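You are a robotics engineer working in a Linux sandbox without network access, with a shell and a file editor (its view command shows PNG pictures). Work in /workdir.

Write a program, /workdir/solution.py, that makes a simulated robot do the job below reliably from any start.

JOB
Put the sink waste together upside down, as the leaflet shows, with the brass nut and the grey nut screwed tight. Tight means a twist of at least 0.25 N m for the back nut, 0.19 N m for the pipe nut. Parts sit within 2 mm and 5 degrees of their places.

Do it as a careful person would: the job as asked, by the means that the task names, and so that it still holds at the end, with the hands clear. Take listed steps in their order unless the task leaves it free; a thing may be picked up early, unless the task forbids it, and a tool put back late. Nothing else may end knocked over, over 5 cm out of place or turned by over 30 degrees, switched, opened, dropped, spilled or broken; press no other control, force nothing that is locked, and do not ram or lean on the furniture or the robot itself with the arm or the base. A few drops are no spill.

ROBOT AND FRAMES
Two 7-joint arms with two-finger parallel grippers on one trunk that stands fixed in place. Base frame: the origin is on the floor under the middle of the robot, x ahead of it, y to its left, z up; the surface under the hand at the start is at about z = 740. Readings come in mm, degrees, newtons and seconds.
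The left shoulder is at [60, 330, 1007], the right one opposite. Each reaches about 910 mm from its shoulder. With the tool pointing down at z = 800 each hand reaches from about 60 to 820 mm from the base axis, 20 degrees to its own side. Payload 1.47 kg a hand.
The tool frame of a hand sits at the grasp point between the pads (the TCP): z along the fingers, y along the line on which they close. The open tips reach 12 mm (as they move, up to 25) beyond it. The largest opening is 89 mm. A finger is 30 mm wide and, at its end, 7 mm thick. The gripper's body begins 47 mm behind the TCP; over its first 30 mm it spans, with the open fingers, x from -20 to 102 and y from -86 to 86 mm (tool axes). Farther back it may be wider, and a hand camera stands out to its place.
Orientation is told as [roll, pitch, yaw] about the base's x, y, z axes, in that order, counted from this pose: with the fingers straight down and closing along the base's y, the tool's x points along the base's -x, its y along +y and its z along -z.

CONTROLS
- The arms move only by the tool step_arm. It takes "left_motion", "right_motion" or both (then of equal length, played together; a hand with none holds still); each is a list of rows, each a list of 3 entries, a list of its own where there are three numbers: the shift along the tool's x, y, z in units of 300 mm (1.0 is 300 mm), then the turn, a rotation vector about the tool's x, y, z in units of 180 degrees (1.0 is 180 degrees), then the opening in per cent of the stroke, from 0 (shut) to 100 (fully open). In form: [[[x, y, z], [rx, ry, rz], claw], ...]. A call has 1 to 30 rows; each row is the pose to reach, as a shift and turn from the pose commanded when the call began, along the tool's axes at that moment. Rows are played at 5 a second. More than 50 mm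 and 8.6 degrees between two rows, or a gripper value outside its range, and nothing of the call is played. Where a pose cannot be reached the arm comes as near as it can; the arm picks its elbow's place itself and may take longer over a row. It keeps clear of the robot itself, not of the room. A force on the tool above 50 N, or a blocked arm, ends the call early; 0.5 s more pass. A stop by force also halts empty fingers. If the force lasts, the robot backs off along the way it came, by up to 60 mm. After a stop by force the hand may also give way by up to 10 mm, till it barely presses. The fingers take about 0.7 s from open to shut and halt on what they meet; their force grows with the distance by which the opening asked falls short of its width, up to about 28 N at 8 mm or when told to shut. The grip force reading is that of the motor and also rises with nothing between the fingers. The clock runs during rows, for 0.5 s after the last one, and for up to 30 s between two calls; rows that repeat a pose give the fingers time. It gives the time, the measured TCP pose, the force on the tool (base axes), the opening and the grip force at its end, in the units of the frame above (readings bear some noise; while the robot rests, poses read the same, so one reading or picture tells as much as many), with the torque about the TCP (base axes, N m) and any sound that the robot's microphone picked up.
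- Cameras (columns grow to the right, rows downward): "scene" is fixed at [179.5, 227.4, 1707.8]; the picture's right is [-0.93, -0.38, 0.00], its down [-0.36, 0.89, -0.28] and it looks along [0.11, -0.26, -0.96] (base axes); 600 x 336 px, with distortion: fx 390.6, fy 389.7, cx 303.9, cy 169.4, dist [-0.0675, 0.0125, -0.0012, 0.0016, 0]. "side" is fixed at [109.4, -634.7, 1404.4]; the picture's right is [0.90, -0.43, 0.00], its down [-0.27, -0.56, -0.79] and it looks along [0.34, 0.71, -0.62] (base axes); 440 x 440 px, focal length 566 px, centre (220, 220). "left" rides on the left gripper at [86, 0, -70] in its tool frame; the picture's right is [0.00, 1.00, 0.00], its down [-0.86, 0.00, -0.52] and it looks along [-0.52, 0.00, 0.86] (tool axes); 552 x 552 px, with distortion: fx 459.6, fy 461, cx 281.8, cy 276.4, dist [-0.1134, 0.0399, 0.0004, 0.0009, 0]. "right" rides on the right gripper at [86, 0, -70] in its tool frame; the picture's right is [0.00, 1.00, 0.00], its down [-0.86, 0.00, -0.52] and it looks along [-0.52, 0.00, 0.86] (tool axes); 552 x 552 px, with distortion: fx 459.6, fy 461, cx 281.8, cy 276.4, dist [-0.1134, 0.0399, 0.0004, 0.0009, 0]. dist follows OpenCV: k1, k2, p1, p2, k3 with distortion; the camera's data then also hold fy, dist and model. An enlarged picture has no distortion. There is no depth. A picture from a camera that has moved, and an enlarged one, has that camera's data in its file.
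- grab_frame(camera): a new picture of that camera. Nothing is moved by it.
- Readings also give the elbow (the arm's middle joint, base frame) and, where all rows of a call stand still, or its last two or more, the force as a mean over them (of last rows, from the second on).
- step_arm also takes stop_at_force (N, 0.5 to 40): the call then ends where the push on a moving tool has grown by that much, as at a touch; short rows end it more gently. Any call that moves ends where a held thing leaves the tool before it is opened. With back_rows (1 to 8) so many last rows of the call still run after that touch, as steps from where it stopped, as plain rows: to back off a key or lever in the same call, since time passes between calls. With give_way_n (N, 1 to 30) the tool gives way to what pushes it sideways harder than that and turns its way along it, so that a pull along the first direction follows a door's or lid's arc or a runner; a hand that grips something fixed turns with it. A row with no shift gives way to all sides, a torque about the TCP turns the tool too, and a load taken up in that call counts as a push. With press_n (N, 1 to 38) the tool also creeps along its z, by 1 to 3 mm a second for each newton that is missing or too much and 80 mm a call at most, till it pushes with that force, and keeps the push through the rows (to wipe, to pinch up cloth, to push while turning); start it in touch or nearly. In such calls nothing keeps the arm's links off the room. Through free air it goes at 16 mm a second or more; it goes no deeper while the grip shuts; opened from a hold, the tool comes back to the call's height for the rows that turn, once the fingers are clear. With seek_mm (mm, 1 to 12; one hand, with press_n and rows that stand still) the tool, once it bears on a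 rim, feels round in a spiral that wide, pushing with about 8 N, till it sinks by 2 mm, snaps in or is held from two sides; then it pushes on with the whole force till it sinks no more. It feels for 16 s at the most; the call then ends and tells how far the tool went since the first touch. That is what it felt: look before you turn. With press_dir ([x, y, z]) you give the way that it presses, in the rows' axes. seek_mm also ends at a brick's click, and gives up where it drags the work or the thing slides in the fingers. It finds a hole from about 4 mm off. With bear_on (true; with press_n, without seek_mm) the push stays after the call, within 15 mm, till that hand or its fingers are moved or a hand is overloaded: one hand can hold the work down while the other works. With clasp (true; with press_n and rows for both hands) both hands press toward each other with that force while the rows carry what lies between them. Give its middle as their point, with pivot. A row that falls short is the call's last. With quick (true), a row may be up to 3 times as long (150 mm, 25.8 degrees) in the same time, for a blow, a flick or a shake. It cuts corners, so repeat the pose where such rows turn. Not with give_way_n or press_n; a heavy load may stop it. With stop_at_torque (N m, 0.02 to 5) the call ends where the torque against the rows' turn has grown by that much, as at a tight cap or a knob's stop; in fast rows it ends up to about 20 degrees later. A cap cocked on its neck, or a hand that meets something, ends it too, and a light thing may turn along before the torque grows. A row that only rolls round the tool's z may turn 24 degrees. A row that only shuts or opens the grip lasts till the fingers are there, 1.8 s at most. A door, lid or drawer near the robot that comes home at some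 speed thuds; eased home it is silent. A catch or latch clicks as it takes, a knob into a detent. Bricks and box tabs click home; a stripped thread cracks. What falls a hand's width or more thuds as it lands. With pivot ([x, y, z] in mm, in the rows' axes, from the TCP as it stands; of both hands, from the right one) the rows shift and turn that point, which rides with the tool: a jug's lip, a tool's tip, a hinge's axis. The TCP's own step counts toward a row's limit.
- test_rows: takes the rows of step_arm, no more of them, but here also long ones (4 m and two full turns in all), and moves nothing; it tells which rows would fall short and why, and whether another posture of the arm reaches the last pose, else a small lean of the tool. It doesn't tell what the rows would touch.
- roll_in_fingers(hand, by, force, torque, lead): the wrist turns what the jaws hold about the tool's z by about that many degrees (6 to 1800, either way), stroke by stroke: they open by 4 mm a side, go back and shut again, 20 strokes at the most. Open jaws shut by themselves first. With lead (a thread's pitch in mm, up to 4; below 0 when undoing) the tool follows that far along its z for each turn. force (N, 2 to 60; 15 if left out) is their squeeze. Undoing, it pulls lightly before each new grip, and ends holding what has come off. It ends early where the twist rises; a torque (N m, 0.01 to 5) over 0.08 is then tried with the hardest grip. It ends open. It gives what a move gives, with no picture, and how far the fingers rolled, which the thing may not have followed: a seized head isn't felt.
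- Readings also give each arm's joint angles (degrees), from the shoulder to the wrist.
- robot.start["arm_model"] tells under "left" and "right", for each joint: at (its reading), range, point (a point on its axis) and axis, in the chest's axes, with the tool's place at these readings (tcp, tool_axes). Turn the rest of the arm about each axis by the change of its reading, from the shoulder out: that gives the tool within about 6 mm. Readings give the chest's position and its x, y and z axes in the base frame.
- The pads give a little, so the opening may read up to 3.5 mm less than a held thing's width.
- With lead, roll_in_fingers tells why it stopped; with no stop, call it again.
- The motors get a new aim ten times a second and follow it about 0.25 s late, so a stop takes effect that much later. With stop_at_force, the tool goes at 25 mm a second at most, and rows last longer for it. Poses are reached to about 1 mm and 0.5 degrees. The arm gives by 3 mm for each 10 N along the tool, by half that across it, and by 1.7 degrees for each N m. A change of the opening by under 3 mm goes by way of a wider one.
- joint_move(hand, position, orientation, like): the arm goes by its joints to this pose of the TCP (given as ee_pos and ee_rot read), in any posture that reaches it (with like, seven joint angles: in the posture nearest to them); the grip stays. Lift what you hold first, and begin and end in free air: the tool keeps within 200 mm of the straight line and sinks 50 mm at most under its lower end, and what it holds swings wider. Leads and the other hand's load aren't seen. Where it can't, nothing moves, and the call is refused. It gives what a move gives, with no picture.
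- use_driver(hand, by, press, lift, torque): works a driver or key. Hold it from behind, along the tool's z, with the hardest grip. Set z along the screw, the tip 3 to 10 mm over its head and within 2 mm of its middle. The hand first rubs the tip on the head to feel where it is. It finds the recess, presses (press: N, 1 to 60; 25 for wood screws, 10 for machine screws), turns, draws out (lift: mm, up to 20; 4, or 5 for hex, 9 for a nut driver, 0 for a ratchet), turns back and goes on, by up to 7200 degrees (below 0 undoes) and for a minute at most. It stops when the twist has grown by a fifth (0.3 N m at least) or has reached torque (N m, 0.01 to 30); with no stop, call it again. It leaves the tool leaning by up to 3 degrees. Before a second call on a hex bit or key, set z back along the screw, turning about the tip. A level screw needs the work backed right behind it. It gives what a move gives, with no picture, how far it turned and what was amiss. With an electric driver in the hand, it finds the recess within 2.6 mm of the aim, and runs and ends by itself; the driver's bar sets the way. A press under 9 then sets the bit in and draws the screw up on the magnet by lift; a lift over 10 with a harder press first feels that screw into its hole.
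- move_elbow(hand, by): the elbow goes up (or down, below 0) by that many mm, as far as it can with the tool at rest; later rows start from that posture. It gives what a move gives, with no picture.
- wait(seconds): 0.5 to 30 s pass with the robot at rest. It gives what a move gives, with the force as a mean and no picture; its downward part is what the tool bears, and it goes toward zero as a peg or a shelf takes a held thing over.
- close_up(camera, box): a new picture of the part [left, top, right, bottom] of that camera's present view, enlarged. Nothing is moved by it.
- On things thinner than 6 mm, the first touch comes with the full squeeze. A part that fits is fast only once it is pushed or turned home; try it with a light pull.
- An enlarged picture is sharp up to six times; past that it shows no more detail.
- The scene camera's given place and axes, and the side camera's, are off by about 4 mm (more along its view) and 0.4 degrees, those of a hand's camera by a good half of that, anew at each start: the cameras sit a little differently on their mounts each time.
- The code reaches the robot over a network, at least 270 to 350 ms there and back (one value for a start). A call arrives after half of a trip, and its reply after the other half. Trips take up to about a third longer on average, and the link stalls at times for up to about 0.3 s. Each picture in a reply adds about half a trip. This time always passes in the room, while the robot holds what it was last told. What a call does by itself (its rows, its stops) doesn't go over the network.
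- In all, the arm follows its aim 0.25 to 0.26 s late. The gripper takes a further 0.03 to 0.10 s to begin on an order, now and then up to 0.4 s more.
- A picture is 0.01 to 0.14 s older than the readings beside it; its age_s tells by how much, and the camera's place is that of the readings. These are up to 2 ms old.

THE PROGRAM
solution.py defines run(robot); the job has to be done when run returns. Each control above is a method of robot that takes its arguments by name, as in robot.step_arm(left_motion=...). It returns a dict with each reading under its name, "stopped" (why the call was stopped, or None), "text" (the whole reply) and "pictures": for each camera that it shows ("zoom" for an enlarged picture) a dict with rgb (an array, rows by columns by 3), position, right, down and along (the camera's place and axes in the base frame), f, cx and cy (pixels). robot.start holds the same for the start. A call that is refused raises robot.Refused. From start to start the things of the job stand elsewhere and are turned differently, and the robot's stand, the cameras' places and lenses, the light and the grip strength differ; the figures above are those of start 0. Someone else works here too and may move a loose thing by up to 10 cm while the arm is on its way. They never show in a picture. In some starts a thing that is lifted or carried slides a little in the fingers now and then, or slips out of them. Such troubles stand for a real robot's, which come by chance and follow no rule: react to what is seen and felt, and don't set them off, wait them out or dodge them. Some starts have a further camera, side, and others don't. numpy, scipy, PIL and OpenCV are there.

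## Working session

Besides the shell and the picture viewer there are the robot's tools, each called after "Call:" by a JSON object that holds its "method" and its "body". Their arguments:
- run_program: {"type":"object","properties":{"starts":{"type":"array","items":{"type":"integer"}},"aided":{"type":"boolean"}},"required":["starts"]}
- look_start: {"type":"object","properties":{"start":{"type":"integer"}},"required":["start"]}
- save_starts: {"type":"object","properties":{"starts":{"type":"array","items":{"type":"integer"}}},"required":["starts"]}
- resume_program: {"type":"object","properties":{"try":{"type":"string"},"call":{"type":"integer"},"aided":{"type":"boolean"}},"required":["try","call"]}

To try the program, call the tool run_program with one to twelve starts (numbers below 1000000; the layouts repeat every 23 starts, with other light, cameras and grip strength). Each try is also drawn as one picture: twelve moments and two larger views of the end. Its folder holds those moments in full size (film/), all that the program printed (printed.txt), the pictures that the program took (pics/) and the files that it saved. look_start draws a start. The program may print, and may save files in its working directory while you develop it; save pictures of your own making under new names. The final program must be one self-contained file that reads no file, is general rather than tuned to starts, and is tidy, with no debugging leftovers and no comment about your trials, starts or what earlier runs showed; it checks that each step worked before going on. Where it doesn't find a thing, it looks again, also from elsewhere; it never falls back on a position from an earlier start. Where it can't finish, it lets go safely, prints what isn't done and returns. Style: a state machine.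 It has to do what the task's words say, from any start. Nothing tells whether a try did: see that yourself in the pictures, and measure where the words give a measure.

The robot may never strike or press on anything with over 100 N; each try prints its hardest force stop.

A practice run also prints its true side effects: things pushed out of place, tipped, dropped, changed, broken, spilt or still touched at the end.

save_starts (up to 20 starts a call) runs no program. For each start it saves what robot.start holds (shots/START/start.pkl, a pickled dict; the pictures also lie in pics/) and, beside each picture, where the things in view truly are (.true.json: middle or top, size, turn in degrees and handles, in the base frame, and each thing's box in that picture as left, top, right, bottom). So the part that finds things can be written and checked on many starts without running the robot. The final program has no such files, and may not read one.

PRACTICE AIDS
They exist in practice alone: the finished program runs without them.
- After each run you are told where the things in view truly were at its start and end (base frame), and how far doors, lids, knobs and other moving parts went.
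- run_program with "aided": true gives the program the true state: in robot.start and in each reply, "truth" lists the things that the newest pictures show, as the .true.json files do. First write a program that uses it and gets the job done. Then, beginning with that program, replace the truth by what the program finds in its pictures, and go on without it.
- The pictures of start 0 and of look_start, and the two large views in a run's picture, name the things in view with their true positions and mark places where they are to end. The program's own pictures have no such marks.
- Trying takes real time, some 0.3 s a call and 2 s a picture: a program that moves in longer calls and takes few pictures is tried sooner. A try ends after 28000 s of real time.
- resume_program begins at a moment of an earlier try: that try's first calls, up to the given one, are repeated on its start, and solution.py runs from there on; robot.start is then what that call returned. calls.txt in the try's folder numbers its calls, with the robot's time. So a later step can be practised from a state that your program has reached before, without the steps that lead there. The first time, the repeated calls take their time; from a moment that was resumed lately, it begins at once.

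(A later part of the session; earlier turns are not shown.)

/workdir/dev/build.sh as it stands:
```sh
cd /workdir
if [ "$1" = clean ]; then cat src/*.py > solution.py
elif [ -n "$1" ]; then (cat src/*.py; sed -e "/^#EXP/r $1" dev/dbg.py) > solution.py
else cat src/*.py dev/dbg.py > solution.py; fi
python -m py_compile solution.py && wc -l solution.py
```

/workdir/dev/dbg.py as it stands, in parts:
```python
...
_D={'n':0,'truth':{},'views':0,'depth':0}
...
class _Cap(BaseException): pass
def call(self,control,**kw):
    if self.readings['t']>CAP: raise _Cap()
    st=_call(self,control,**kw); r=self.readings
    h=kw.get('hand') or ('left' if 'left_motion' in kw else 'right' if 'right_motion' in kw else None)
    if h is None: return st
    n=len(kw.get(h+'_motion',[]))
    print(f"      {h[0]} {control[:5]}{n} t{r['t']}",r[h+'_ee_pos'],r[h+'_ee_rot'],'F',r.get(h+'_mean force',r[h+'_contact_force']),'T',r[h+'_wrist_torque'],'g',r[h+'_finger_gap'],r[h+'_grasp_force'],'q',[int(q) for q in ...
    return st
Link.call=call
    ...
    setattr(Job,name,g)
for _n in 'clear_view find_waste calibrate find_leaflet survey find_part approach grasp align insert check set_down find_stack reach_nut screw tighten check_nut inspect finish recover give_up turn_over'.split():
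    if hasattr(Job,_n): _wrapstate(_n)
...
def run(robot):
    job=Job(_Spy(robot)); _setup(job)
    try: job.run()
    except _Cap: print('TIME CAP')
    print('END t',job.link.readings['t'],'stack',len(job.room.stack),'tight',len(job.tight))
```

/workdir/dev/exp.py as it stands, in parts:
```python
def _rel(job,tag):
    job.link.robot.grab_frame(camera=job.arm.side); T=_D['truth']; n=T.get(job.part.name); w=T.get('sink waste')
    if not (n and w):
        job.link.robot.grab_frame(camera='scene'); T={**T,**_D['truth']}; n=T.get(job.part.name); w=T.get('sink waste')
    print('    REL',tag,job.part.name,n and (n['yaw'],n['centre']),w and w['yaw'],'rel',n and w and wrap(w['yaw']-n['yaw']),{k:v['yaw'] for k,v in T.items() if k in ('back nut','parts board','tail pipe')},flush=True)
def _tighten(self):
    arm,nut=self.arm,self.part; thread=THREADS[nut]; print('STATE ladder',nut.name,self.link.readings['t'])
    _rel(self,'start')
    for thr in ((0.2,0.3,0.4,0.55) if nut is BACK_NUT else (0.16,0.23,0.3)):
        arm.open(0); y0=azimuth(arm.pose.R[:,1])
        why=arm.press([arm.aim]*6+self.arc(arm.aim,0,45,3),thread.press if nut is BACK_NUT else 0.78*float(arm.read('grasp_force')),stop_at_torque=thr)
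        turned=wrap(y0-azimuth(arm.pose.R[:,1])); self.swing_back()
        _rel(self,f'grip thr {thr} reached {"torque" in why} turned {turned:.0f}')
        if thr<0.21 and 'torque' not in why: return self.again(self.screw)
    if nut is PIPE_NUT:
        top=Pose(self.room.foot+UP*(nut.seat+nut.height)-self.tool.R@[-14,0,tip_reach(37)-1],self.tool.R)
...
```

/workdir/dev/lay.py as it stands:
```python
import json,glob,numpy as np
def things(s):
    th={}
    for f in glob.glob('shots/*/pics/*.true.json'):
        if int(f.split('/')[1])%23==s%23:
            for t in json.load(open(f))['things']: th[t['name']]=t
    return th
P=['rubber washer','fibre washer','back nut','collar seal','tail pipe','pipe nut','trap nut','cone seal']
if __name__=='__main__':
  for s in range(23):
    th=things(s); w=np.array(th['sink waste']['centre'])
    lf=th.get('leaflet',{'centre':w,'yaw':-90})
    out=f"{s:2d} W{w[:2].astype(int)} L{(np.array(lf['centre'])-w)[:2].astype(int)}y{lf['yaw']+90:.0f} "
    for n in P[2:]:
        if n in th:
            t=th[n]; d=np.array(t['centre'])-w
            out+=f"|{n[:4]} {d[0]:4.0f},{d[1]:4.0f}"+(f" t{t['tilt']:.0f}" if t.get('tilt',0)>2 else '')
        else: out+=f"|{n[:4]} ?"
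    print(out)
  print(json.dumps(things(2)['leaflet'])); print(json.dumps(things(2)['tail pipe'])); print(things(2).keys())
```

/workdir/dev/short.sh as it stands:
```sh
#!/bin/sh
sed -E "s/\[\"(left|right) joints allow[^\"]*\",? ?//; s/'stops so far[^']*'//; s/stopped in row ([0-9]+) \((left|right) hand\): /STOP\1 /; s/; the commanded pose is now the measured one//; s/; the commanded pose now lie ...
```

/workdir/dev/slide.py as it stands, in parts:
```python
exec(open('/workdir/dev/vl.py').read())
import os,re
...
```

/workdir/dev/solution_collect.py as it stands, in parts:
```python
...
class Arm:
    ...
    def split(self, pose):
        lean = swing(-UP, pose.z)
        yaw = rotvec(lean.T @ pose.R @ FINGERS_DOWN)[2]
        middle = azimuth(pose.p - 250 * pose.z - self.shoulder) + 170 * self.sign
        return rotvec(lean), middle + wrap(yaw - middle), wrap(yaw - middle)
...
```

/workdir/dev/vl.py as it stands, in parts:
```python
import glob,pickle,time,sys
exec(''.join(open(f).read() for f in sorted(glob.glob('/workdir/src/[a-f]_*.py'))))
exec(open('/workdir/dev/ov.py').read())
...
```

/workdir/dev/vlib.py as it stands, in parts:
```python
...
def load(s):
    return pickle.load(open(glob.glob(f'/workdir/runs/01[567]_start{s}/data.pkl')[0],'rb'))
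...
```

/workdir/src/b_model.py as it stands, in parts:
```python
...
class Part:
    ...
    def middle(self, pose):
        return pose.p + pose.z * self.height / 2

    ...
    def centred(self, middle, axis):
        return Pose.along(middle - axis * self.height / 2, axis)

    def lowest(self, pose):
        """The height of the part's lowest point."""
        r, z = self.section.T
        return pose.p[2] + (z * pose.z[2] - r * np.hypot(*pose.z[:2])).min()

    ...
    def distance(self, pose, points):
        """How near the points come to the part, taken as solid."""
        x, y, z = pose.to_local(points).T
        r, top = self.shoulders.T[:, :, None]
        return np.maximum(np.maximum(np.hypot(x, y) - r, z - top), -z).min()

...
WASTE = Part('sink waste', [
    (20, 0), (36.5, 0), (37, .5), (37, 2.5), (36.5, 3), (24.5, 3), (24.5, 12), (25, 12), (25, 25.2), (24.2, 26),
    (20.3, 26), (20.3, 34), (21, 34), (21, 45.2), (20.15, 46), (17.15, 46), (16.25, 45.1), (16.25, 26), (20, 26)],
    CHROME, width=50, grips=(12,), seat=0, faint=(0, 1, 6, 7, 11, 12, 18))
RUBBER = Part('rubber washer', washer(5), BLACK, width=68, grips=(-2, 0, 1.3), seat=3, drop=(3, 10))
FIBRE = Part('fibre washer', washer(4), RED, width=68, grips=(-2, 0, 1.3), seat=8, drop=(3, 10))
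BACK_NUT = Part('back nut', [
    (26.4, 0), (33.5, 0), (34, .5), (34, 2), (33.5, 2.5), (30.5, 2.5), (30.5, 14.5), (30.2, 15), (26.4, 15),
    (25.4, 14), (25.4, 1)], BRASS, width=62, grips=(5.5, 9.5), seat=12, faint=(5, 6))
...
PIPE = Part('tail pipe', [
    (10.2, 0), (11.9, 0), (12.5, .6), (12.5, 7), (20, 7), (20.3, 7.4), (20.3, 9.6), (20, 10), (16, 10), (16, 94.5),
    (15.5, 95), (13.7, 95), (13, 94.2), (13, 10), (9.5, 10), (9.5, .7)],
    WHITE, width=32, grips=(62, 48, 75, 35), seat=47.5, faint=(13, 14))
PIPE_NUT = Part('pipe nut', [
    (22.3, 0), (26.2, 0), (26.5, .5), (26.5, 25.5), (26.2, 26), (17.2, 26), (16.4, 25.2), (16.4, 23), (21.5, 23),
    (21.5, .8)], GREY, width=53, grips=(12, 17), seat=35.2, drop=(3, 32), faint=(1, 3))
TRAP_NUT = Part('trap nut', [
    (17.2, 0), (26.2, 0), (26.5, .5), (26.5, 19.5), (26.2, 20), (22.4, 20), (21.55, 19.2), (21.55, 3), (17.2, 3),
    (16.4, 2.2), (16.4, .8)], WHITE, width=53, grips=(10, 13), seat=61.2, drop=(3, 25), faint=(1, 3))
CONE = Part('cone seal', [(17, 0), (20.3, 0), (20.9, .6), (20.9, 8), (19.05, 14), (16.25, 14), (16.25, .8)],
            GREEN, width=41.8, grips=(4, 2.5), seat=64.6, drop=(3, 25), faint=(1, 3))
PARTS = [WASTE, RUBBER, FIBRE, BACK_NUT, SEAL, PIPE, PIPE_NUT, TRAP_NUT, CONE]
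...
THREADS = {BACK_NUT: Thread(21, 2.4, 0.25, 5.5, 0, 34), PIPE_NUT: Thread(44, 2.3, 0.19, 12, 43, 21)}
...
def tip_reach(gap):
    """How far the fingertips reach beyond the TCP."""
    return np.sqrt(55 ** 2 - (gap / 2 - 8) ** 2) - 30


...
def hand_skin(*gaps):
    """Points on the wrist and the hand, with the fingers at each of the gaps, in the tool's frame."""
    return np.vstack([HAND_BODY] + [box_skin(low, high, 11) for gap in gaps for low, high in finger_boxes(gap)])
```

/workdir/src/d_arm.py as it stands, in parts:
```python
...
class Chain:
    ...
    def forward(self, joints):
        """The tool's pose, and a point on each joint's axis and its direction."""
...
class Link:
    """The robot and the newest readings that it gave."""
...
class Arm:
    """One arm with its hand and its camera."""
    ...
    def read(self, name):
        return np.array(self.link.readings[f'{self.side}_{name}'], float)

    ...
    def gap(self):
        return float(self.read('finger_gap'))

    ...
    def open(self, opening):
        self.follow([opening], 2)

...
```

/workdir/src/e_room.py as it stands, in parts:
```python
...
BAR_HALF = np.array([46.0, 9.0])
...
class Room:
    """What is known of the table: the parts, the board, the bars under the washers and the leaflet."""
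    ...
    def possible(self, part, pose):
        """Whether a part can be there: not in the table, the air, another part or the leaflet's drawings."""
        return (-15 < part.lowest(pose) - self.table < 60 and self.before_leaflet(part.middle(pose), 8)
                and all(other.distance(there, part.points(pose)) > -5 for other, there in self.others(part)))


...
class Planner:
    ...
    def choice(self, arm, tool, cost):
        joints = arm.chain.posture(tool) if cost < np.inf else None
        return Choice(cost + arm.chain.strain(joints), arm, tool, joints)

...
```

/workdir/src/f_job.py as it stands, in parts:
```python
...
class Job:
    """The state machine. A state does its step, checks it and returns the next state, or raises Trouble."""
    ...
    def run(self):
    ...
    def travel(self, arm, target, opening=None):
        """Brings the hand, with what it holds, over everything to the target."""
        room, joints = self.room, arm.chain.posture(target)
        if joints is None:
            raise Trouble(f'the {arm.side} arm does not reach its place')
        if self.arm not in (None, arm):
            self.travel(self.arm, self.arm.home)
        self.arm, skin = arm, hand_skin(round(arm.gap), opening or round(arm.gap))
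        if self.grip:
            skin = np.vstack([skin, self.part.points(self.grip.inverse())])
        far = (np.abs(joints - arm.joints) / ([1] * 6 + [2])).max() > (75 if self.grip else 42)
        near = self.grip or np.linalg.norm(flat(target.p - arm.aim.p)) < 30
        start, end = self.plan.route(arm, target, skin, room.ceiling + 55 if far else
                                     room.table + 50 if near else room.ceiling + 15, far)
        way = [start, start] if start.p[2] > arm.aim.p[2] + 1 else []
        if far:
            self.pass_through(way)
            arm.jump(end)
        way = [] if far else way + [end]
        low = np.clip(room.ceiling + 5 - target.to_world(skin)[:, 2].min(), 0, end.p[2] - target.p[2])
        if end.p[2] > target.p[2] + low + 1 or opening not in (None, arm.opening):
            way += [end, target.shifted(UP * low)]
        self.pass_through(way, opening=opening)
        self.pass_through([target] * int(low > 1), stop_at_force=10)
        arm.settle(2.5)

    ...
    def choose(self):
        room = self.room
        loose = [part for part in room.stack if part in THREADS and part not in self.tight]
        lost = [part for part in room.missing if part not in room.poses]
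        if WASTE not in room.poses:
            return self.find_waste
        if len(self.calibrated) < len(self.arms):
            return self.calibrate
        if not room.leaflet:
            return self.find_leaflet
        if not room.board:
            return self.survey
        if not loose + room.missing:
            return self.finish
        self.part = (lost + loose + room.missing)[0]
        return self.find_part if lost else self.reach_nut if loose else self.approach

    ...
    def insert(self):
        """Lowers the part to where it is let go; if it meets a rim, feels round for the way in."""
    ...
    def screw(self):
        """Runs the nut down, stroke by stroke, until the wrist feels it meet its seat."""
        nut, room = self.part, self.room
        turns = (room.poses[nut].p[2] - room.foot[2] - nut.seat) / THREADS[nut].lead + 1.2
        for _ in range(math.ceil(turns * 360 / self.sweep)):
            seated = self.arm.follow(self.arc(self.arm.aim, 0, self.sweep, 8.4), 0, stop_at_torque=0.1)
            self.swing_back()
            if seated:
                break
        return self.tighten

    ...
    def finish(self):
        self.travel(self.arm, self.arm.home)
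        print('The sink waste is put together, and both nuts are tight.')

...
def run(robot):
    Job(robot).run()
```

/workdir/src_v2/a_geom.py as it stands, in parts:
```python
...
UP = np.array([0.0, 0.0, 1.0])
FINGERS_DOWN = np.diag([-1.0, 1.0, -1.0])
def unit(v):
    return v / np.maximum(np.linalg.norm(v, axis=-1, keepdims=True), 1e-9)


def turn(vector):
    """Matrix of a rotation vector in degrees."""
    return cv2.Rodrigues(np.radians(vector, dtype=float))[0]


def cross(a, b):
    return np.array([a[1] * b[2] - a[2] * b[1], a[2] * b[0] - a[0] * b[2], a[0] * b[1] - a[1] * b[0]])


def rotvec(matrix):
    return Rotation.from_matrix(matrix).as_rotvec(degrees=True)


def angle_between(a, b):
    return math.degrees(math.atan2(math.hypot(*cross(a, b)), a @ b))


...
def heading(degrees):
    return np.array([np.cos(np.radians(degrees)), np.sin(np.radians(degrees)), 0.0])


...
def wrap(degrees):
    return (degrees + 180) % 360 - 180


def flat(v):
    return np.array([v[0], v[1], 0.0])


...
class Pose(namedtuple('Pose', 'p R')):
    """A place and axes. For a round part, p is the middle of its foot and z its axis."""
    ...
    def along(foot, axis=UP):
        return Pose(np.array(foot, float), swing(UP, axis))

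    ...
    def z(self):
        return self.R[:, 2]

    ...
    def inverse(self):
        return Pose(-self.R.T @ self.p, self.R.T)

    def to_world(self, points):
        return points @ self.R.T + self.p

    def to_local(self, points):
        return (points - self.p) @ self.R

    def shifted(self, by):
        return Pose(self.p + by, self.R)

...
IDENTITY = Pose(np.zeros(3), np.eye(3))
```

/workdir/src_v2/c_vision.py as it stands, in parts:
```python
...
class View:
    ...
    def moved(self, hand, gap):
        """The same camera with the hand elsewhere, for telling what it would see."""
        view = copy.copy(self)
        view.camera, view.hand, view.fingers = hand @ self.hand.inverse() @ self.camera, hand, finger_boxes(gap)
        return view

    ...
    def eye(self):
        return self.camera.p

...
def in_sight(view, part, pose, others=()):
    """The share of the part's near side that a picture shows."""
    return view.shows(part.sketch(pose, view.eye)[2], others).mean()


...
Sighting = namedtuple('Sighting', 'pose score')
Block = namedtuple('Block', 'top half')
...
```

```bash
cd /workdir; cat > dev/mock.py <<'EOF'
"""Kinematic mock: runs the real Job with ideal vision.  usage: mock.py [-v] [-t trouble] seeds..."""
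import glob,pickle,time,sys,io,contextlib,traceback
sys.path.insert(0,'/workdir/dev')
exec(''.join(open(f).read() for f in sorted(glob.glob('/workdir/src/[a-f]_*.py'))))
np.set_printoptions(precision=1,suppress=True,linewidth=200)
from lay import things
from multiprocessing import Pool
W=None
class World:
    class Refused(Exception): pass
    def __init__(self,seed,trouble):
        self.rng=np.random.default_rng(seed); self.trouble=trouble
        self.start=pickle.load(open(f'/workdir/shots/{seed%40}/start.pkl','rb')); T=things(seed)
        self.r=dict(self.start); self.P={}; w=np.array(T['sink waste']['centre'],float)
        for part in PARTS:
            t=T[part.name]; c=np.array(t['centre'],float); tilt=t.get('tilt',0)
            ax=turn(heading(self.rng.uniform(0,360))*93)@UP if tilt>80 else turn([0,tilt*np.sign(c[0]-w[0]),0])@UP
            for k in range(50):
                self.P[part]=part.centred(c,ax)
                if tilt<80: break
                if all(np.linalg.norm(flat(part.points(self.P[part])-T[o.name]['centre']).reshape(-1,3)[:1])>=0 and np.linalg.norm((part.points(self.P[part])-T[o.name]['centre'])[:,:2],axis=1).min()>o.radius+2 for o in PARTS if o is not part): break
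                ax=turn(heading(self.rng.uniform(0,360))*93)@UP
        self.board=Block(Pose(np.r_[w[:2],748.],np.eye(3)),np.array([100.,240]))
        self.bars=[Block(Pose(self.P[p].p,np.eye(3)),BAR_HALF) for p in (RUBBER,FIBRE)]
        lf=T.get('leaflet',{'centre':w+[272,0,100],'yaw':-90}); n=-heading(lf['yaw']+90); n=n*np.cos(np.radians(35))+UP*np.sin(np.radians(35))
        self.leaflet=Pose.along(np.array(lf['centre'],float),n)
        link=Link(self); self.ch={s:Arm(link,s).chain for s in ('left','right')}
        self.hand={s:Arm(link,s).pose for s in self.ch}; self.q={s:np.array(self.r[s+'_joint angles']) for s in self.ch}
        self.gap={s:89. for s in self.ch}; self.held={s:None for s in self.ch}; self.stack=[WASTE]; self.turns={BACK_NUT:0,PIPE_NUT:0}
        self.t=0; self.warn=[]; self.events=[]; self.state=''; self.asked={s:89 for s in self.ch}
    def note(self,m):
        if m not in [w[1] for w in self.warn]: self.warn.append((self.state,m))
    def floor(self,pts):
        r=Room(); r.poses[WASTE]=self.P[WASTE]; r.board,r.bars=self.board,self.bars; return r.floor(pts)
    def ik(self,s,pose):
        ch,q=self.ch[s],self.q[s]
        for _ in range(6):
            tool,points,axes=ch.forward(q); miss=np.r_[pose.p-tool.p,200*np.radians(rotvec(pose.R@tool.R.T))]
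            if np.abs(miss).max()<1: break
            J=np.c_[np.cross(axes,tool.p-points),200*axes].T
            q=np.clip(q+np.degrees(J.T@np.linalg.solve(J@J.T+50*np.eye(6),miss)),*ch.limits.T)
        if np.abs(miss).max()>25: self.note(f'{s} falls short')
        self.q[s]=q
    def settle(self,part,pose,scatter=0):
        """where a released part comes to rest"""
        foot=self.P[WASTE].p
        if np.linalg.norm(flat(part.middle(pose)-foot))<4 and part is PARTS[len(self.stack)] and pose.z[2]>0.9 or (part in (RUBBER,FIBRE) and part is PARTS[len(self.stack)] and np.linalg.norm(flat(pose.p-foot))<4):
            self.P[part]=Pose.along(foot+UP*(THREADS[part].start if part in THREADS else part.seat)); self.stack.append(part)
            if part is CONE and 'wedge' in self.trouble and self.rng.random()<0.7: self.P[part]=Pose.along(self.P[part].p+UP*2,turn([4,0,0])@UP)
            return
        axis=pose.z
        if scatter:
            axis=turn(heading(self.rng.uniform(0,360))*93)@UP if part is PIPE else UP
            if 'flip' in self.trouble and part is not PIPE: axis=[-UP,-UP,heading(self.rng.uniform(0,360))][self.rng.integers(3 if part in (PIPE_NUT,TRAP_NUT) else 2)]
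        elif abs(axis[2])>0.9: axis=UP*np.sign(axis[2])
        elif abs(axis[2])<0.2: axis=unit(flat(axis))
        else: self.note(f'{part.name} let go askew {angle_between(axis,UP):.0f}'); axis=UP*np.sign(axis[2])
        for k in range(200):
            new=part.centred(part.middle(pose)+flat(self.rng.normal(size=3))*(scatter+k*0.5),axis)
            pts=part.points(new); new=new.shifted(UP*(np.median(self.floor(pts))-part.lowest(new))); pts=part.points(new)
            if np.ptp(self.floor(pts))<1 and self.leaflet.to_local(pts)[:,2].min()>0 and pts[:,0].min()>190 and np.abs(pts[:,1]-foot[1]).max()<240 and all(o.distance(p,pts)>0.5 for o,p in self.P.items() if o is not part): break
        if not scatter and part.lowest(pose)-part.lowest(new)>8: self.note(f'{part.name} let go {part.lowest(pose)-part.lowest(new):.0f} high')
        if not scatter and k: self.note(f'{part.name} let go on something')
        self.P[part]=new
    def set(self,s,pose,opening,kw):
        old=self.hand[s]; h=self.held[s]; stop=None; self.asked[s]=opening
        if h and opening>h[0].width:
            self.held[s]=None
            if h[0] not in self.stack: self.settle(h[0],self.P[h[0]])
            h=None
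        if h and h[0] in self.stack:
            part=h[0]; pose=Pose(np.r_[pose.p[:2],old.p[2]],pose.R) if part in THREADS else pose
            if part is TRAP_NUT and pose.p[2]>old.p[2] and CONE in self.stack: self.P[CONE]=Pose.along(self.P[WASTE].p+UP*CONE.seat)
            if part in THREADS:
                th=THREADS[part]; self.turns[part]-=rotvec(pose.R@old.R.T)[2]; z=th.start-th.lead*self.turns[part]/360
                self.P[part]=Pose.along(self.P[WASTE].p+UP*max(z,part.seat))
                if z<part.seat and 'stop_at_torque' in kw and abs(rotvec(pose.R@old.R.T)[2])>1: stop='the torque grew'
        elif h:
            part=h[0]; new=pose@h[1]; foot=self.P[WASTE].p
            ground=self.floor(part.points(new)).max()-part.lowest(new)
            if np.linalg.norm(flat(new.p-foot))<4: ground=foot[2]+(THREADS[part].start if part in THREADS else part.seat)-new.p[2]
            if ground>0 and pose.p[2]<old.p[2] and 'stop_at_force' in kw: pose=pose.shifted(UP*ground); stop='the force changed'
            elif ground>2.5: self.note(f'held {part.name} in the ground {ground:.0f}')
            self.P[part]=pose@h[1]
            if np.linalg.norm(flat(new.p-foot))>4:
                for o,p in self.P.items():
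                    if o is not part and o.distance(p,part.points(self.P[part]))<-1.5: self.note(f'held {part.name} hits {o.name}')
            if 'drop' in self.trouble and part.lowest(self.P[part])>780 and self.rng.random()<0.006 and len(self.events)<4:
                self.held[s]=h=None; self.settle(part,self.P[part],20); stop='the held thing left the tool'; self.events.append(f'drop {part.name} {self.P[part].z[2]:.0f}')
        self.hand[s]=pose
        if not h and opening<self.gap[s]:
            for part,p in self.P.items():
                loc=pose.to_local(part.points(p)); m=(np.abs(loc[:,0])<15)&(loc[:,2]<tip_reach(part.width)+1)&(loc[:,2]>-20)&(np.abs(loc[:,1])<self.gap[s]/2+0.5)
                if m.sum()>3 and np.ptp(loc[m,1])>max(opening,10) and (not h or np.ptp(loc[m,1])>wide): h=(part,pose.inverse()@p); wide=np.ptp(loc[m,1])
            if h: self.held[s]=h; self.gap[s]=h[0].width if abs(wide-h[0].width)<4 else wide
        if not h: self.gap[s]=opening
        self.check(s,pose,h); return stop
    def check(self,s,pose,h):
        if pose.p[2]>1050 and pose.p[0]<400: return
        pts=pose.to_world(hand_skin(round(self.gap[s])))
        if (pts[:,2]-self.floor(pts)).min()<-1: self.note(f'{s} hand in the floor')
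        if self.leaflet.to_local(pts[pts[:,2]<1005])[:,2].min(initial=9)<0: self.note(f'{s} hand in the leaflet')
        for o,p in self.P.items():
            if not(h and o is h[0]) and o.distance(p,pts)<-1: self.note(f'{s} hand hits {o.name}')
    def reply(self,stop=None):
        for s in self.ch:
            self.r.update({s+'_ee_pos':self.hand[s].p,s+'_ee_rot':Rotation.from_matrix(self.hand[s].R@FINGERS_DOWN).as_euler('xyz',degrees=True),s+'_finger_gap':self.gap[s],s+'_joint angles':self.q[s],s+'_contact_force':np.zeros(3)})
        self.r.update(t=self.t,stopped=stop); return dict(self.r)
    def disturb(self,s):
        if 'move' in self.trouble and self.state=='approach' and self.hand[s].p[2]>880 and self.rng.random()<0.15 and len(self.events)<4 and not self.held[s]:
            part=PARTS[len(self.stack)] if self.rng.random()<0.7 else self.rng.choice(PARTS[len(self.stack):])
            p=self.P[part]; p=p.shifted(heading(self.rng.uniform(0,360))*self.rng.uniform(30,100)); n=len(self.warn)
            self.settle(part,part.centred(part.middle(p),UP*np.sign(p.z[2]) if abs(p.z[2])>0.5 else unit(flat(p.z)))); del self.warn[n:]; self.events.append(f'move {part.name}')
    def step_arm(self,**kw):
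        s='left' if 'left_motion' in kw else 'right'; rows=kw[s+'_motion']; base=getattr(self,'aim'+s,self.hand[s]); last=base; self.t+=0.9; k=3 if kw.get('quick') else 1
        assert 1<=len(rows)<=30
        poses=[base@Pose(np.array(r[0])*300,turn(np.array(r[1])*180)) for r in rows]
        for a,b in zip([base]+poses,poses):
            if np.linalg.norm(a.p-b.p)>50*k or np.linalg.norm(rotvec(a.R@b.R.T))>8.6*k: self.note('row too long'); raise self.Refused('row too long')
        self.disturb(s)
        for pose,r in zip(poses,rows):
            self.t+=max(0.2,np.linalg.norm(pose.p-last.p)/25*('stop_at_force' in kw)); last=pose
            stop=self.set(s,pose,r[2]*0.89,kw); self.ik(s,self.hand[s])
            if stop: break
        setattr(self,'aim'+s,self.hand[s] if stop or 'press_n' in kw else pose); return self.reply(stop)
    def joint_move(self,hand,position,orientation,like):
        s=hand; target=Pose(np.array(position),Rotation.from_euler('xyz',orientation,degrees=True).as_matrix()@FINGERS_DOWN); self.t+=3; self.disturb(s); stop=None
        for q in np.linspace(self.q[s],like,10)[1:-1]: stop=stop or self.set(s,self.ch[s].forward(q)[0],self.asked[s],{})
        stop=self.set(s,target,self.asked[s],{}) or stop; self.q[s]=np.array(like); setattr(self,'aim'+s,target); return self.reply(stop)
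def look(self,points=None,margin=12):
    W.t+=0.4; v=self.lens.moved(self.pose,self.gap); v.zoom=None if points is None else (np.mean(points,0),np.ptp(points,axis=0).max()/2+margin); return v
Arm.look=look
def visible(view,part):
    p=W.P[part]; others=[(o,q) for o,q in W.P.items() if o is not part and np.linalg.norm(q.p-p.p)<130]
    if view.zoom and np.linalg.norm(np.cross(part.middle(p)-view.zoom[0],unit(view.zoom[0]-view.eye)))>view.zoom[1]+5: return False
    return in_sight(view,part,p)>0.5 and in_sight(view,part,p,others)>0.04
def noisy(part,p):
    if part in (RUBBER,FIBRE) and p.z[2]<0: p=part.centred(part.middle(p),-p.z)
    return part.centred(part.middle(p)+W.rng.normal(size=3)*0.3,p.z)
def best_of(view,part,poses,others=(),upright=False):
    p=noisy(part,W.P[part])
    ok=visible(view,part) and any(np.linalg.norm(np.cross(part.middle(q)-part.middle(p),unit(q.p-view.eye)))<5 and np.linalg.norm(part.middle(q)-part.middle(p))<14 and angle_between(q.z,p.z)<30 for q in poses)
    return Sighting(p,0.8) if ok else Sighting(poses[0],0.1)
def refine(view,part,pose,others=(),rounds=3): return best_of(view,part,[pose])
def search(view,part,axes,ground,count,region=lambda p:True,possible=lambda p:True):
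    p=noisy(part,W.P[part]); W.t+=0.5
    return [p] if visible(view,part) and min(angle_between(a,p.z) for a in axes)<15 and region(p.p) and possible(p) else []
def triangulate(a,b): return np.zeros((0,3))
def plane_through(p,e): return W.leaflet
def board_round(foot,views): return W.board
def solve_mount(s): return IDENTITY,s[0][1],0
LOG=[]
def wrapstate(name):
    f=getattr(Job,name)
    def g(self,*a,**k):
        W.state=name; LOG.append(name)
        if W.t>3000: raise KeyboardInterrupt
        if VERBOSE: print(f'  STATE {name} {self.part and self.part.name} t{W.t:.0f}',self.arm and (self.arm.side,self.arm.pose.p))
        return f(self,*a,**k)
    setattr(Job,name,g)
for n in 'find_waste calibrate find_leaflet survey find_part approach grasp align insert check set_down find_stack reach_nut screw tighten shake_down check_nut finish recover give_up turn_over'.split():
    if hasattr(Job,n): wrapstate(n)
def one(a):
    global W
    seed,trouble=a; W=World(seed,trouble); LOG.clear(); out=io.StringIO(); t0=time.time()
    with contextlib.redirect_stdout(out):
        try: run(W)
        except KeyboardInterrupt: print('ENDLESS')
        except Exception: print(traceback.format_exc())
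    ok=len(W.stack)==9 and all(abs(W.P[p].p[2]-748-p.seat)<1 for p in PARTS)
    lines=[l for l in out.getvalue().split('\n') if l and 'put together' not in l]
    return f"== {seed} L{seed%23} {'ok' if ok else 'FAIL'} t{W.t:.0f} cpu{time.time()-t0:.0f} approaches {LOG.count('approach')} setdowns {LOG.count('set_down')} {W.events or ''} {W.warn or ''}\n"+''.join('     '+l+'\n' for l in (lines if VERBOSE else lines[:14]))
args=sys.argv[1:]; VERBOSE='-v' in args; trouble=args[args.index('-t')+1] if '-t' in args else ''
seeds=sum([list(range(int(a.split(':')[0]),int(a.split(':')[1]))) if ':' in a else [int(a)] for a in args if a[0].isdigit()],[])
if __name__=='__main__':
    for o in Pool(2).imap(one,[(s,trouble) for s in seeds]): print(o,end='',flush=True)
EOF
export OMP_NUM_THREADS=1; time python dev/mock.py -v 3 | head -120
```

```text
== 3 L3 ok t589 cpu47 approaches 8 setdowns 0  [('grasp', 'held collar seal in the ground 8'), ('grasp', 'held pipe nut in the ground 9'), ('grasp', 'held cone seal in the ground 8')]
       STATE find_waste None t3 ('right', array([ 418.2, -198.2, 1076.6]))
       STATE calibrate None t7 ('right', array([488.2, -31.6, 965.6]))
       STATE calibrate None t35 ('right', array([ 690.3, -134.9,  957.2]))
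       STATE find_leaflet None t65 ('left', array([527.7,  -9.3, 957.2]))
       STATE survey None t71 ('left', array([570.1, -54.7, 959.9]))
       STATE approach rubber washer t104 ('right', array([ 631.8, -311.2,  973.5]))
       STATE grasp rubber washer t113 ('right', array([630.4,  74.4, 795.6]))
       STATE align rubber washer t118 ('right', array([630.5,  74.9, 771.9]))
       STATE insert rubber washer t121 ('right', array([ 594.5, -113.5,  830.4]))
       STATE check rubber washer t130 ('right', array([ 580.2, -109.6,  770.8]))
       STATE approach fibre washer t133 ('right', array([ 592.7, -109.3,  845.9]))
       STATE grasp fibre washer t140 ('right', array([535.2,  75.2, 795.6]))
       STATE align fibre washer t145 ('right', array([534.8,  75.1, 772.5]))
       STATE insert fibre washer t149 ('right', array([ 594.4, -106.1,  830.4]))
       STATE check fibre washer t157 ('right', array([ 579.2, -109.9,  775.9]))
       STATE approach back nut t159 ('right', array([ 590.6, -104.1,  850.4]))
       STATE grasp back nut t166 ('right', array([624.8, -13.1, 800. ]))
       STATE align back nut t171 ('right', array([625. , -12.8, 773.4]))
       STATE insert back nut t176 ('right', array([ 594.1, -106.1,  839.4]))
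       STATE check back nut t183 ('right', array([ 579.6, -109.7,  794.9]))
       STATE reach_nut back nut t186 ('right', array([ 590.3, -103.6,  868.9]))
       STATE screw back nut t201 ('right', array([ 580. , -110.2,  794.4]))
       STATE tighten back nut t272 ('right', array([ 580. , -110.2,  785.4]))
       STATE check back nut t278 ('right', array([ 580. , -110.2,  785.4]))
       STATE check_nut back nut t280 ('right', array([573.8, -99.5, 868.9]))
       STATE approach collar seal t281 ('right', array([573.8, -99.5, 868.9]))
       STATE grasp collar seal t288 ('right', array([469.5, -38.1, 812.6]))
       STATE align collar seal t294 ('right', array([469.4, -38.1, 776.7]))
       STATE insert collar seal t297 ('right', array([ 584.7, -114.9,  844.6]))
       STATE check collar seal t303 ('right', array([ 584.4, -113.8,  817.5]))
       STATE approach tail pipe t306 ('right', array([ 568.9, -103.5,  886.9]))
       STATE grasp tail pipe t310 ('right', array([ 491.3, -298.7,  887.2]))
       STATE align tail pipe t316 ('right', array([ 490.7, -298.8,  833.8]))
       STATE insert tail pipe t320 ('right', array([ 590. , -120.6,  928.4]))
       STATE check tail pipe t326 ('right', array([ 580.2, -110.1,  881.8]))
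       STATE approach pipe nut t329 ('right', array([551.3, -93.8, 969.6]))
       STATE grasp pipe nut t342 ('left', array([ 466. , -140.4,  817.5]))
       STATE align pipe nut t348 ('left', array([ 465.8, -141.2,  779.2]))
       STATE insert pipe nut t353 ('left', array([580.2, -76.9, 943.9]))
       STATE check pipe nut t365 ('left', array([ 580.1, -105.4,  847.2]))
       STATE reach_nut pipe nut t371 ('left', array([ 546.8, -109.3,  931.6]))
       STATE screw pipe nut t390 ('right', array([ 588.5, -116.7,  819.9]))
       STATE tighten pipe nut t507 ('right', array([ 588.5, -116.7,  811.1]))
       STATE check pipe nut t512 ('right', array([ 587.9, -117.4,  811.1]))
       STATE check_nut pipe nut t516 ('right', array([552. , -93.6, 931.6]))
       STATE approach trap nut t517 ('right', array([552. , -93.6, 931.6]))
       STATE grasp trap nut t525 ('right', array([ 670.1, -110.3,  808.1]))
       STATE align trap nut t530 ('right', array([ 670.5, -111. ,  779.8]))
       STATE insert trap nut t533 ('right', array([ 590.7, -120.4,  962.2]))
       STATE check trap nut t546 ('right', array([ 581.1, -109.6,  846.2]))
       STATE approach cone seal t549 ('right', array([563.7, -81.1, 945.8]))
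       STATE grasp cone seal t561 ('right', array([ 696.5, -300.3,  811. ]))
       STATE align cone seal t567 ('right', array([ 696.9, -300.1,  772.5]))
       STATE insert cone seal t571 ('right', array([ 576.9, -108.1,  937.5]))
       STATE check cone seal t581 ('right', array([ 576.7, -107.6,  858. ]))
       STATE finish cone seal t585 ('right', array([ 596.8, -138.1,  946.2]))
real	0m47.754s
user	0m47.472s
sys	0m0.208s
```

```bash
cd /workdir; python - <<'EOF'
def sub(f,a,b,n=1):
    s=open(f).read(); assert s.count(a)>=1,(f,a); open(f,'w').write(s.replace(a,b,n))
sub('dev/mock.py',"ground=self.floor(part.points(new)).max()-part.lowest(new)","pts=part.points(new); ground=(self.floor(pts)-pts[:,2]).max()")
sub('dev/dbg.py',"""r['stopped'] or '',[l for l in r['text'].split('\\n') if not l.startswith(('left_','right_','chest','t:','stopped'))] or '',{k:v for k,v in kw.items() if k in ('press_n','seek_mm','stop_at_torque','stop_at_force')} or ''""",
"""_brief(r['stopped'] or ''),[l for l in r['text'].split('\\n') if not l.startswith(('left_','right_','chest','t:','stopped')) and 'joints allow' not in l and 'stops so far' not in l] or '',' '.join(f'{k[-6:]}={v:.2f}' for k,v in kw.items() if k in ('press_n','seek_mm','stop_at_torque','stop_at_force'))""")
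sub('dev/dbg.py',"def call(self,control,**kw):","""def _brief(s):
    import re
    s=re.sub(r'stopped in row (\\d+) \\(\\w+ hand\\): ',r'STOP\\1 ',s); s=re.sub('; the commanded pose.*','',s)
    return s.replace('the torque grew by the amount asked','TORQUE').replace('the force on the tool changed by as much as was asked','TOUCH')
def call(self,control,**kw):""")
sub('dev/dbg.py',"check_nut inspect","check_nut shake_down inspect")
sub('dev/dbg.py',"""    print('END t',""","""    print('\\n'*40); print('END t',""")
open('dev/exp.py','w').write('''def _rel(job,tag):
    job.link.robot.grab_frame(camera=job.arm.side); T=_D['truth']; n=T.get(job.part.name); w=T.get('sink waste')
    print('    REL',tag,job.part.name,n and (n['yaw'],n['centre']),w and w['yaw'],'rel',n and w and wrap(w['yaw']-n['yaw']),flush=True)
_twist=Job.twist
def _tw(self,angle,factor):
    if factor<1.4: _rel(self,'start')
    r=_twist(self,angle,factor); _rel(self,f'factor {factor} reached {r}'); return r
Job.twist=_tw
_finish=Job.finish
def _fin(self):
    if not _D.get('shaken'):
        _D['shaken']=1; self.room.stack.remove(CONE); return self.shake_down
    return _finish(self)
Job.finish=_fin
''')
EOF
sh dev/build.sh dev/exp.py; export OMP_NUM_THREADS=1; (nice -n 19 python dev/mock.py -t wedge 0:23 > dev/mock0.log 2>&1 &)
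```

```text
1698 solution.py
```

Call:
{"method": "run_program", "body": {"starts": [95,75,77,78,80,81,83,85,86,87,89,91], "aided": true}}

```text
start 95: the program ran to its end; ended at 576 s after 247 calls; force stops 0; side effects: none; picture: runs/027_start95/film.png
truly, at the start (base frame, mm): rubber washer middle [630.0, 75.0, 758.0], turned -90.0 degrees; fibre washer middle [535.0, 75.0, 758.0], turned -90.0 degrees; collar seal middle [473.0, -38.0, 753.0], turned -99.0 degrees; tail pipe middle [491.0, -299.0, 795.0], turned -62.0 degrees; trap nut middle [670.0, -111.0, 758.0], turned 9.0 degrees; cone seal middle [695.0, -302.0, 752.0], turned -81.0 degrees; back nut middle [625.0, -13.0, 755.0], turned -90.0 degrees; pipe nut middle [467.0, -141.0, 758.0], turned 103.0 degrees; sink waste middle [580.0, -110.0, 771.0], turned -90.0 degrees; parts board middle [580.0, -110.0, 748.0], turned -90.0 degrees; teal cloth middle [583.0, 234.0, 758.0]
truly, at the end (base frame, mm): rubber washer middle [631.0, -101.0, 753.0], turned 80.0 degrees; fibre washer middle [630.0, -101.0, 758.0], turned 79.0 degrees; collar seal middle [473.0, -38.0, 753.0], turned -98.0 degrees; tail pipe middle [492.0, -298.0, 795.0], turned -62.0 degrees; trap nut middle [698.0, -117.0, 755.0], turned 14.0 degrees; cone seal middle [696.0, -301.0, 752.0], turned -81.0 degrees; back nut middle [630.0, -102.0, 767.0], turned 120.0 degrees; pipe nut middle [468.0, -141.0, 758.0], turned 103.0 degrees; divider middle [590.0, -650.0, 774.0], turned 0.0 degrees
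] F [-0.1, 0.1, 0.6] T [0.0, -0.02, -0.01] g 88.3 0.0 q [21, 35, 0, 83, 0, 60, 21]   
STATE check_nut back nut t548.7 cpu125
    SEE v81 back nut 0.72 [ 630.1 -101.6  769.2] tilt 0.0 err [0.1 0.4 2.2] tilt 0
STATE reach_nut back nut t548.7 cpu125
Setback: there is no way to turn the back nut
STATE recover back nut t548.7 cpu125
STATE find_stack back nut t548.7 cpu125
      r step_4 t551.6 [643.9, -101.5, 908.2] [0.0, 0.0, 180.0] F [-0.17, -0.14, 0.1] T [0.03, -0.01, -0.01] g 88.3 0.1 q [21, 33, 0, 80, 0, 66, 21]   
      r joint0 t554.3 [615.7, -45.9, 973.5] [0.0, 31.0, 120.0] F [0.2, 0.1, -0.4] T [-0.01, 0.01, 0.01] g 88.3 0.0 q [38, 33, 0, 73, -30, 79, 105]   
    SEE v83 back nut 0.79 [ 629.6 -101.8  769.2] tilt 0.0 err [-0.4  0.2  2.2] tilt 0
STATE check back nut t554.3 cpu126
      r step_10 t559.1 [643.0, -100.6, 869.9] [-0.2, 0.0, 179.9] F [0.4, -0.1, 0.5] T [0.03, 0.01, 0.0] g 88.3 0.0 q [9, 36, 15, 83, -10, 61, 27]   
STATE check_nut back nut t559.1 cpu127
    SEE v84 back nut 0.74 [ 630.3 -101.7  769.4] tilt 0.0 err [0.3 0.3 2.4] tilt 0
STATE reach_nut back nut t559.1 cpu127
Setback: there is no way to turn the back nut
STATE recover back nut t559.1 cpu127
STATE find_stack back nut t559.1 cpu127
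      r step_10 t563.3 [605.1, -31.1, 972.5] [0.1, 31.1, 120.0] F [-1.1, 0.5, -0.1] T [0.03, 0.02, -0.01] g 88.3 0.0 q [40, 33, -1, 73, -30, 80, 106]   
    SEE v86 back nut 0.80 [ 629.5 -101.5  769.4] tilt 0.0 err [-0.5  0.5  2.4] tilt 0
STATE check back nut t563.3 cpu128
      r step_10 t568.2 [622.5, -112.7, 868.3] [0.2, 0.2, 60.0] F [0.1, -0.2, -0.3] T [-0.03, -0.02, 0.01] g 88.3 0.1 q [24, 31, -4, 90, 2, 58, 139]   
STATE check_nut back nut t568.2 cpu129
    SEE v87 back nut 0.71 [ 629.3 -102.   768.5] tilt 0.0 err [-0.7 -0.   1.5] tilt 0
STATE reach_nut back nut t568.2 cpu129
Setback: there is no way to turn the back nut
STATE give_up back nut t568.2 cpu129
STATE recover back nut t568.2 cpu129
      r step_4 t570.9 [624.2, -110.5, 908.0] [0.1, 0.1, 60.0] F [-0.13, -0.19, 0.32] T [-0.01, -0.02, -0.01] g 88.3 0.0 q [24, 29, -4, 87, 2, 63, 139]   
      r joint0 t575.4 [299.9, -520.0, 1079.8] [-0.3, -0.1, 179.8] F [0.8, -0.4, 0.2] T [0.03, -0.03, -0.03] g 88.3 0.1 q [-37, -33, 0, 128, 0, 85, -37]   
Not done: the collar seal is not on; the tail pipe is not on; the pipe nut is not on; the trap nut is not on; the cone seal is not on; the back nut is not tight; the pipe nut is not tight









































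END t 575.4 stack 4 tight 0

start 75: the program ran to its end; ended at 902 s after 341 calls; force stops 0; side effects: none; picture: runs/027_start75/film.png
truly, at the start (base frame, mm): rubber washer middle [430.0, 225.0, 758.0], turned -90.0 degrees; fibre washer middle [335.0, 225.0, 758.0], turned -90.0 degrees; collar seal middle [433.0, 140.0, 755.0], turned -101.0 degrees; tail pipe middle [524.0, -31.0, 758.0], turned 98.0 degrees; trap nut middle [393.0, -157.0, 758.0], turned -175.0 degrees; cone seal middle [310.0, -177.0, 755.0], turned -38.0 degrees; back nut middle [262.0, 55.0, 753.0], turned -46.0 degrees; pipe nut middle [305.0, -73.0, 761.0], turned -112.0 degrees; teal cloth middle [383.0, 384.0, 758.0]; sink waste middle [380.0, 40.0, 771.0], turned -90.0 degrees; orange towel middle [624.0, 396.0, 760.0]; parts board middle [380.0, 40.0, 748.0], turned -90.0 degrees; leaflet middle [665.0, 40.0, 873.0], turned -82.0 degrees; linen tray middle [480.0, -340.0, 763.0], turned -90.0 degrees
truly, at the end (base frame, mm): rubber washer middle [425.0, 65.0, 753.0], turned 107.0 degrees; fibre washer middle [426.0, 65.0, 758.0], turned 119.0 degrees; collar seal middle [425.0, 65.0, 794.0], turned -142.0 degrees; tail pipe middle [426.0, 65.0, 843.0], turned -117.0 degrees; trap nut middle [426.0, 66.0, 819.0], turned -115.0 degrees; cone seal middle [426.0, 66.0, 820.0], turned -24.0 degrees; back nut middle [426.0, 65.0, 767.0], turned 118.0 degrees; pipe nut middle [426.0, 65.0, 796.0], turned -133.0 degrees; divider middle [390.0, -500.0, 774.0], turned 0.0 degrees; divider middle [390.0, -545.0, 774.0], turned 0.0 degrees; divider middle [390.0, -590.0, 774.0], turned 0.0 degrees; slotted block middle [390.0, -545.0, 749.0], turned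 0.0 degrees; teal cloth middle [383.0, 384.0, 758.0]; linen tray middle [480.0, -340.0, 763.0], turned -90.0 degrees
e=7.00
      l step_1 t867.5 [426.6, 65.3, 853.7] [0.3, 0.8, 105.0] F [-0.55, -0.11, 2.81] T [0.03, -0.05, 0.0] g 41.4 27.9 q [42, 5, -6, 130, 2, 43, -40] STOP1 it sank and bears again, or is held from two sides ['the left tool went since the first touch: [-0.3, 0.4, -65.7]'] ress_n=10.00 eek_mm=3.00
      l step_3 t869.1 [426.7, 65.3, 853.7] [0.3, 0.8, 105.0] F [0.03, 0.05, 0.39] T [0.03, 0.02, 0.0] g 57.2 0.0 q [42, 5, -6, 130, 2, 43, -41]   
STATE check cone seal t869.1 cpu135
      l step_10 t872.5 [423.0, 30.6, 944.4] [0.0, 0.0, 90.1] F [-0.16, -0.18, 0.17] T [0.01, -0.01, -0.02] g 88.6 0.0 q [43, 1, -3, 119, 0, 59, -50]   
      l step_3 t874.0 [425.9, 31.6, 946.4] [0.0, 0.0, 90.1] F [0.03, -0.23, 0.24] T [0.0, 0.01, -0.01] g 88.6 0.1 q [43, 1, -4, 118, 0, 59, -50]   
    SEE v84 cone seal 0.93 [425.   64.  820.6] tilt 0.1 err [-1.  -1.   0.6] tilt 0
STATE shake_down cone seal t874.0 cpu136
      l step_8 t881.5 [427.0, 24.5, 891.8] [-0.3, -29.9, 90.1] F [0.04, -0.25, 0.04] T [-0.02, -0.02, 0.03] g 68.6 0.1 q [50, 23, -1, 99, -18, 81, -34]   
      l step_3 t882.9 [425.0, 22.2, 891.0] [-0.3, -29.9, 90.0] F [0.09, 0.26, -0.09] T [0.0, -0.02, -0.01] g 68.6 0.1 q [50, 23, -1, 99, -18, 81, -34]   
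    SEE v85 tail pipe 0.71 [425.5  64.9 843. ] tilt 0.0 err [-0.5 -0.1 -0. ] tilt 0
      l step_6 t885.6 [425.3, 56.9, 875.3] [0.3, -30.0, 90.2] F [0.1, 0.4, -0.5] T [-0.02, -0.01, -0.02] g 68.6 0.1 q [48, 20, -2, 106, -19, 76, -34]   
      l step_9 t888.4 [425.9, 55.2, 841.7] [0.3, -30.0, 89.7] F [-0.3, 0.3, 0.5] T [0.0, 0.0, 0.0] g 68.6 0.0 q [48, 23, -2, 108, -20, 72, -33]   _force=6.00
      l step_12 t892.0 [425.7, 56.8, 840.4] [-0.3, -29.9, 90.0] F [-0.13, 0.08, 0.47] T [0.0, -0.01, 0.0] g 68.1 0.1 q [48, 22, -2, 108, -20, 71, -33]   
STATE check cone seal t892.0 cpu140
      l step_14 t896.2 [442.4, 35.3, 946.4] [0.0, 0.2, 120.1] F [0.32, 0.07, 0.05] T [0.0, -0.03, 0.02] g 88.2 0.0 q [41, 3, -4, 116, 0, 59, -22]   
    SEE v86 cone seal 0.92 [425.9  64.3 821.1] tilt 0.8 err [-0.1 -1.7  1.1] tilt 0
STATE finish cone seal t896.2 cpu140
      l step_3 t898.5 [442.0, 34.6, 956.9] [0.0, 0.2, 120.1] F [-0.05, -0.16, 0.24] T [0.02, 0.01, 0.0] g 88.2 0.0 q [41, 3, -3, 115, 0, 61, -22]   
      l joint0 t901.4 [299.7, 519.7, 1080.4] [0.1, 0.2, 179.7] F [-0.5, 0.0, 0.6] T [0.01, 0.02, -0.02] g 88.2 0.1 q [-37, -33, 0, 128, 0, 84, -38]   
The sink waste is put together, and both nuts are tight.









































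END t 901.4 stack 9 tight 2

start 77: the program ran to its end; ended at 751 s after 322 calls; force stops 0; side effects: none; picture: runs/027_start77/film.png
truly, at the start (base frame, mm): rubber washer middle [580.0, 125.0, 758.0], turned -90.0 degrees; fibre washer middle [485.0, 125.0, 758.0], turned -90.0 degrees; collar seal middle [410.0, -95.0, 748.0], turned 102.0 degrees; tail pipe middle [392.0, -256.0, 787.0], turned 144.0 degrees; trap nut middle [615.0, -163.0, 758.0], turned 151.0 degrees; cone seal middle [405.0, -182.0, 747.0], turned 146.0 degrees; back nut middle [624.0, -47.0, 755.0], turned 72.0 degrees; pipe nut middle [396.0, 21.0, 753.0], turned -51.0 degrees; teal cloth middle [533.0, 284.0, 758.0]; sink waste middle [530.0, -60.0, 771.0], turned -90.0 degrees; parts board middle [530.0, -60.0, 748.0], turned -90.0 degrees; linen tray middle [630.0, -440.0, 763.0], turned -90.0 degrees
truly, at the end (base frame, mm): rubber washer middle [586.0, -135.0, 753.0], turned 19.0 degrees; fibre washer middle [586.0, -135.0, 758.0], turned 62.0 degrees; collar seal middle [410.0, -95.0, 747.0], turned 101.0 degrees; tail pipe middle [392.0, -256.0, 787.0], turned 144.0 degrees; trap nut middle [637.0, -178.0, 757.0], turned 151.0 degrees; cone seal middle [405.0, -182.0, 747.0], turned 146.0 degrees; back nut middle [585.0, -136.0, 767.0], turned -139.0 degrees; pipe nut middle [396.0, 21.0, 753.0], turned -51.0 degrees; divider middle [540.0, -600.0, 774.0], turned 0.0 degrees; divider middle [540.0, -645.0, 774.0], turned 0.0 degrees; divider middle [540.0, -690.0, 774.0], turned 0.0 degrees; slotted block middle [540.0, -645.0, 749.0], turned 0.0 degrees
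 586.1 -136.2  768.8] tilt 0.0 err [ 1.1 -0.2  1.8] tilt 0
STATE check back nut t725.4 cpu148
      r step_6 t729.4 [579.8, -125.1, 866.9] [0.1, 0.1, -59.8] F [1.0, 0.0, -0.9] T [0.0, -0.01, 0.02] g 88.7 0.0 q [19, 22, 1, 104, 0, 53, -98]   
STATE check_nut back nut t729.4 cpu148
    SEE v97 back nut 0.77 [ 585.5 -136.2  768.7] tilt 0.0 err [ 0.5 -0.2  1.7] tilt 0
STATE reach_nut back nut t729.4 cpu149
Setback: there is no way to turn the back nut
STATE recover back nut t729.4 cpu149
STATE find_stack back nut t729.4 cpu149
      r step_5 t732.8 [610.9, -162.9, 973.1] [0.2, 30.8, -59.9] F [-0.1, -0.8, 0.1] T [-0.03, 0.0, -0.03] g 88.7 0.0 q [2, 30, 4, 77, 26, 86, -118]   
    SEE v99 back nut 0.79 [ 586.  -135.8  769.4] tilt 0.0 err [1.  0.2 2.4] tilt 0
STATE check back nut t732.8 cpu150
      r step_5 t736.5 [580.4, -123.4, 869.9] [0.3, 0.0, -59.9] F [1.0, 0.3, 0.7] T [-0.01, -0.02, 0.0] g 88.7 0.1 q [21, 22, 0, 103, 0, 53, -98]   
STATE check_nut back nut t736.5 cpu150
    SEE v100 back nut 0.77 [ 585.6 -136.   768.7] tilt 0.0 err [ 0.6 -0.   1.7] tilt 0
STATE reach_nut back nut t736.5 cpu151
Setback: there is no way to turn the back nut
STATE recover back nut t736.5 cpu151
STATE find_stack back nut t736.5 cpu151
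      r step_7 t740.1 [566.9, -202.6, 973.7] [0.3, 31.1, -90.1] F [-0.3, 0.3, 0.4] T [0.02, 0.0, 0.01] g 88.7 0.2 q [3, 8, -1, 110, 35, 64, -104]   
    SEE v102 back nut 0.81 [ 586.3 -136.3  768.8] tilt 0.0 err [ 1.3 -0.3  1.8] tilt 0
STATE check back nut t740.1 cpu152
      r step_10 t745.0 [574.4, -129.8, 866.7] [0.0, 0.0, -30.0] F [1.2, 0.7, -0.2] T [0.0, 0.0, -0.01] g 88.7 0.1 q [17, 21, 4, 105, -2, 52, -127]   
STATE check_nut back nut t745.0 cpu152
    SEE v103 back nut 0.76 [ 585.6 -136.1  768.6] tilt 0.0 err [ 0.6 -0.1  1.6] tilt 0
STATE reach_nut back nut t745.0 cpu153
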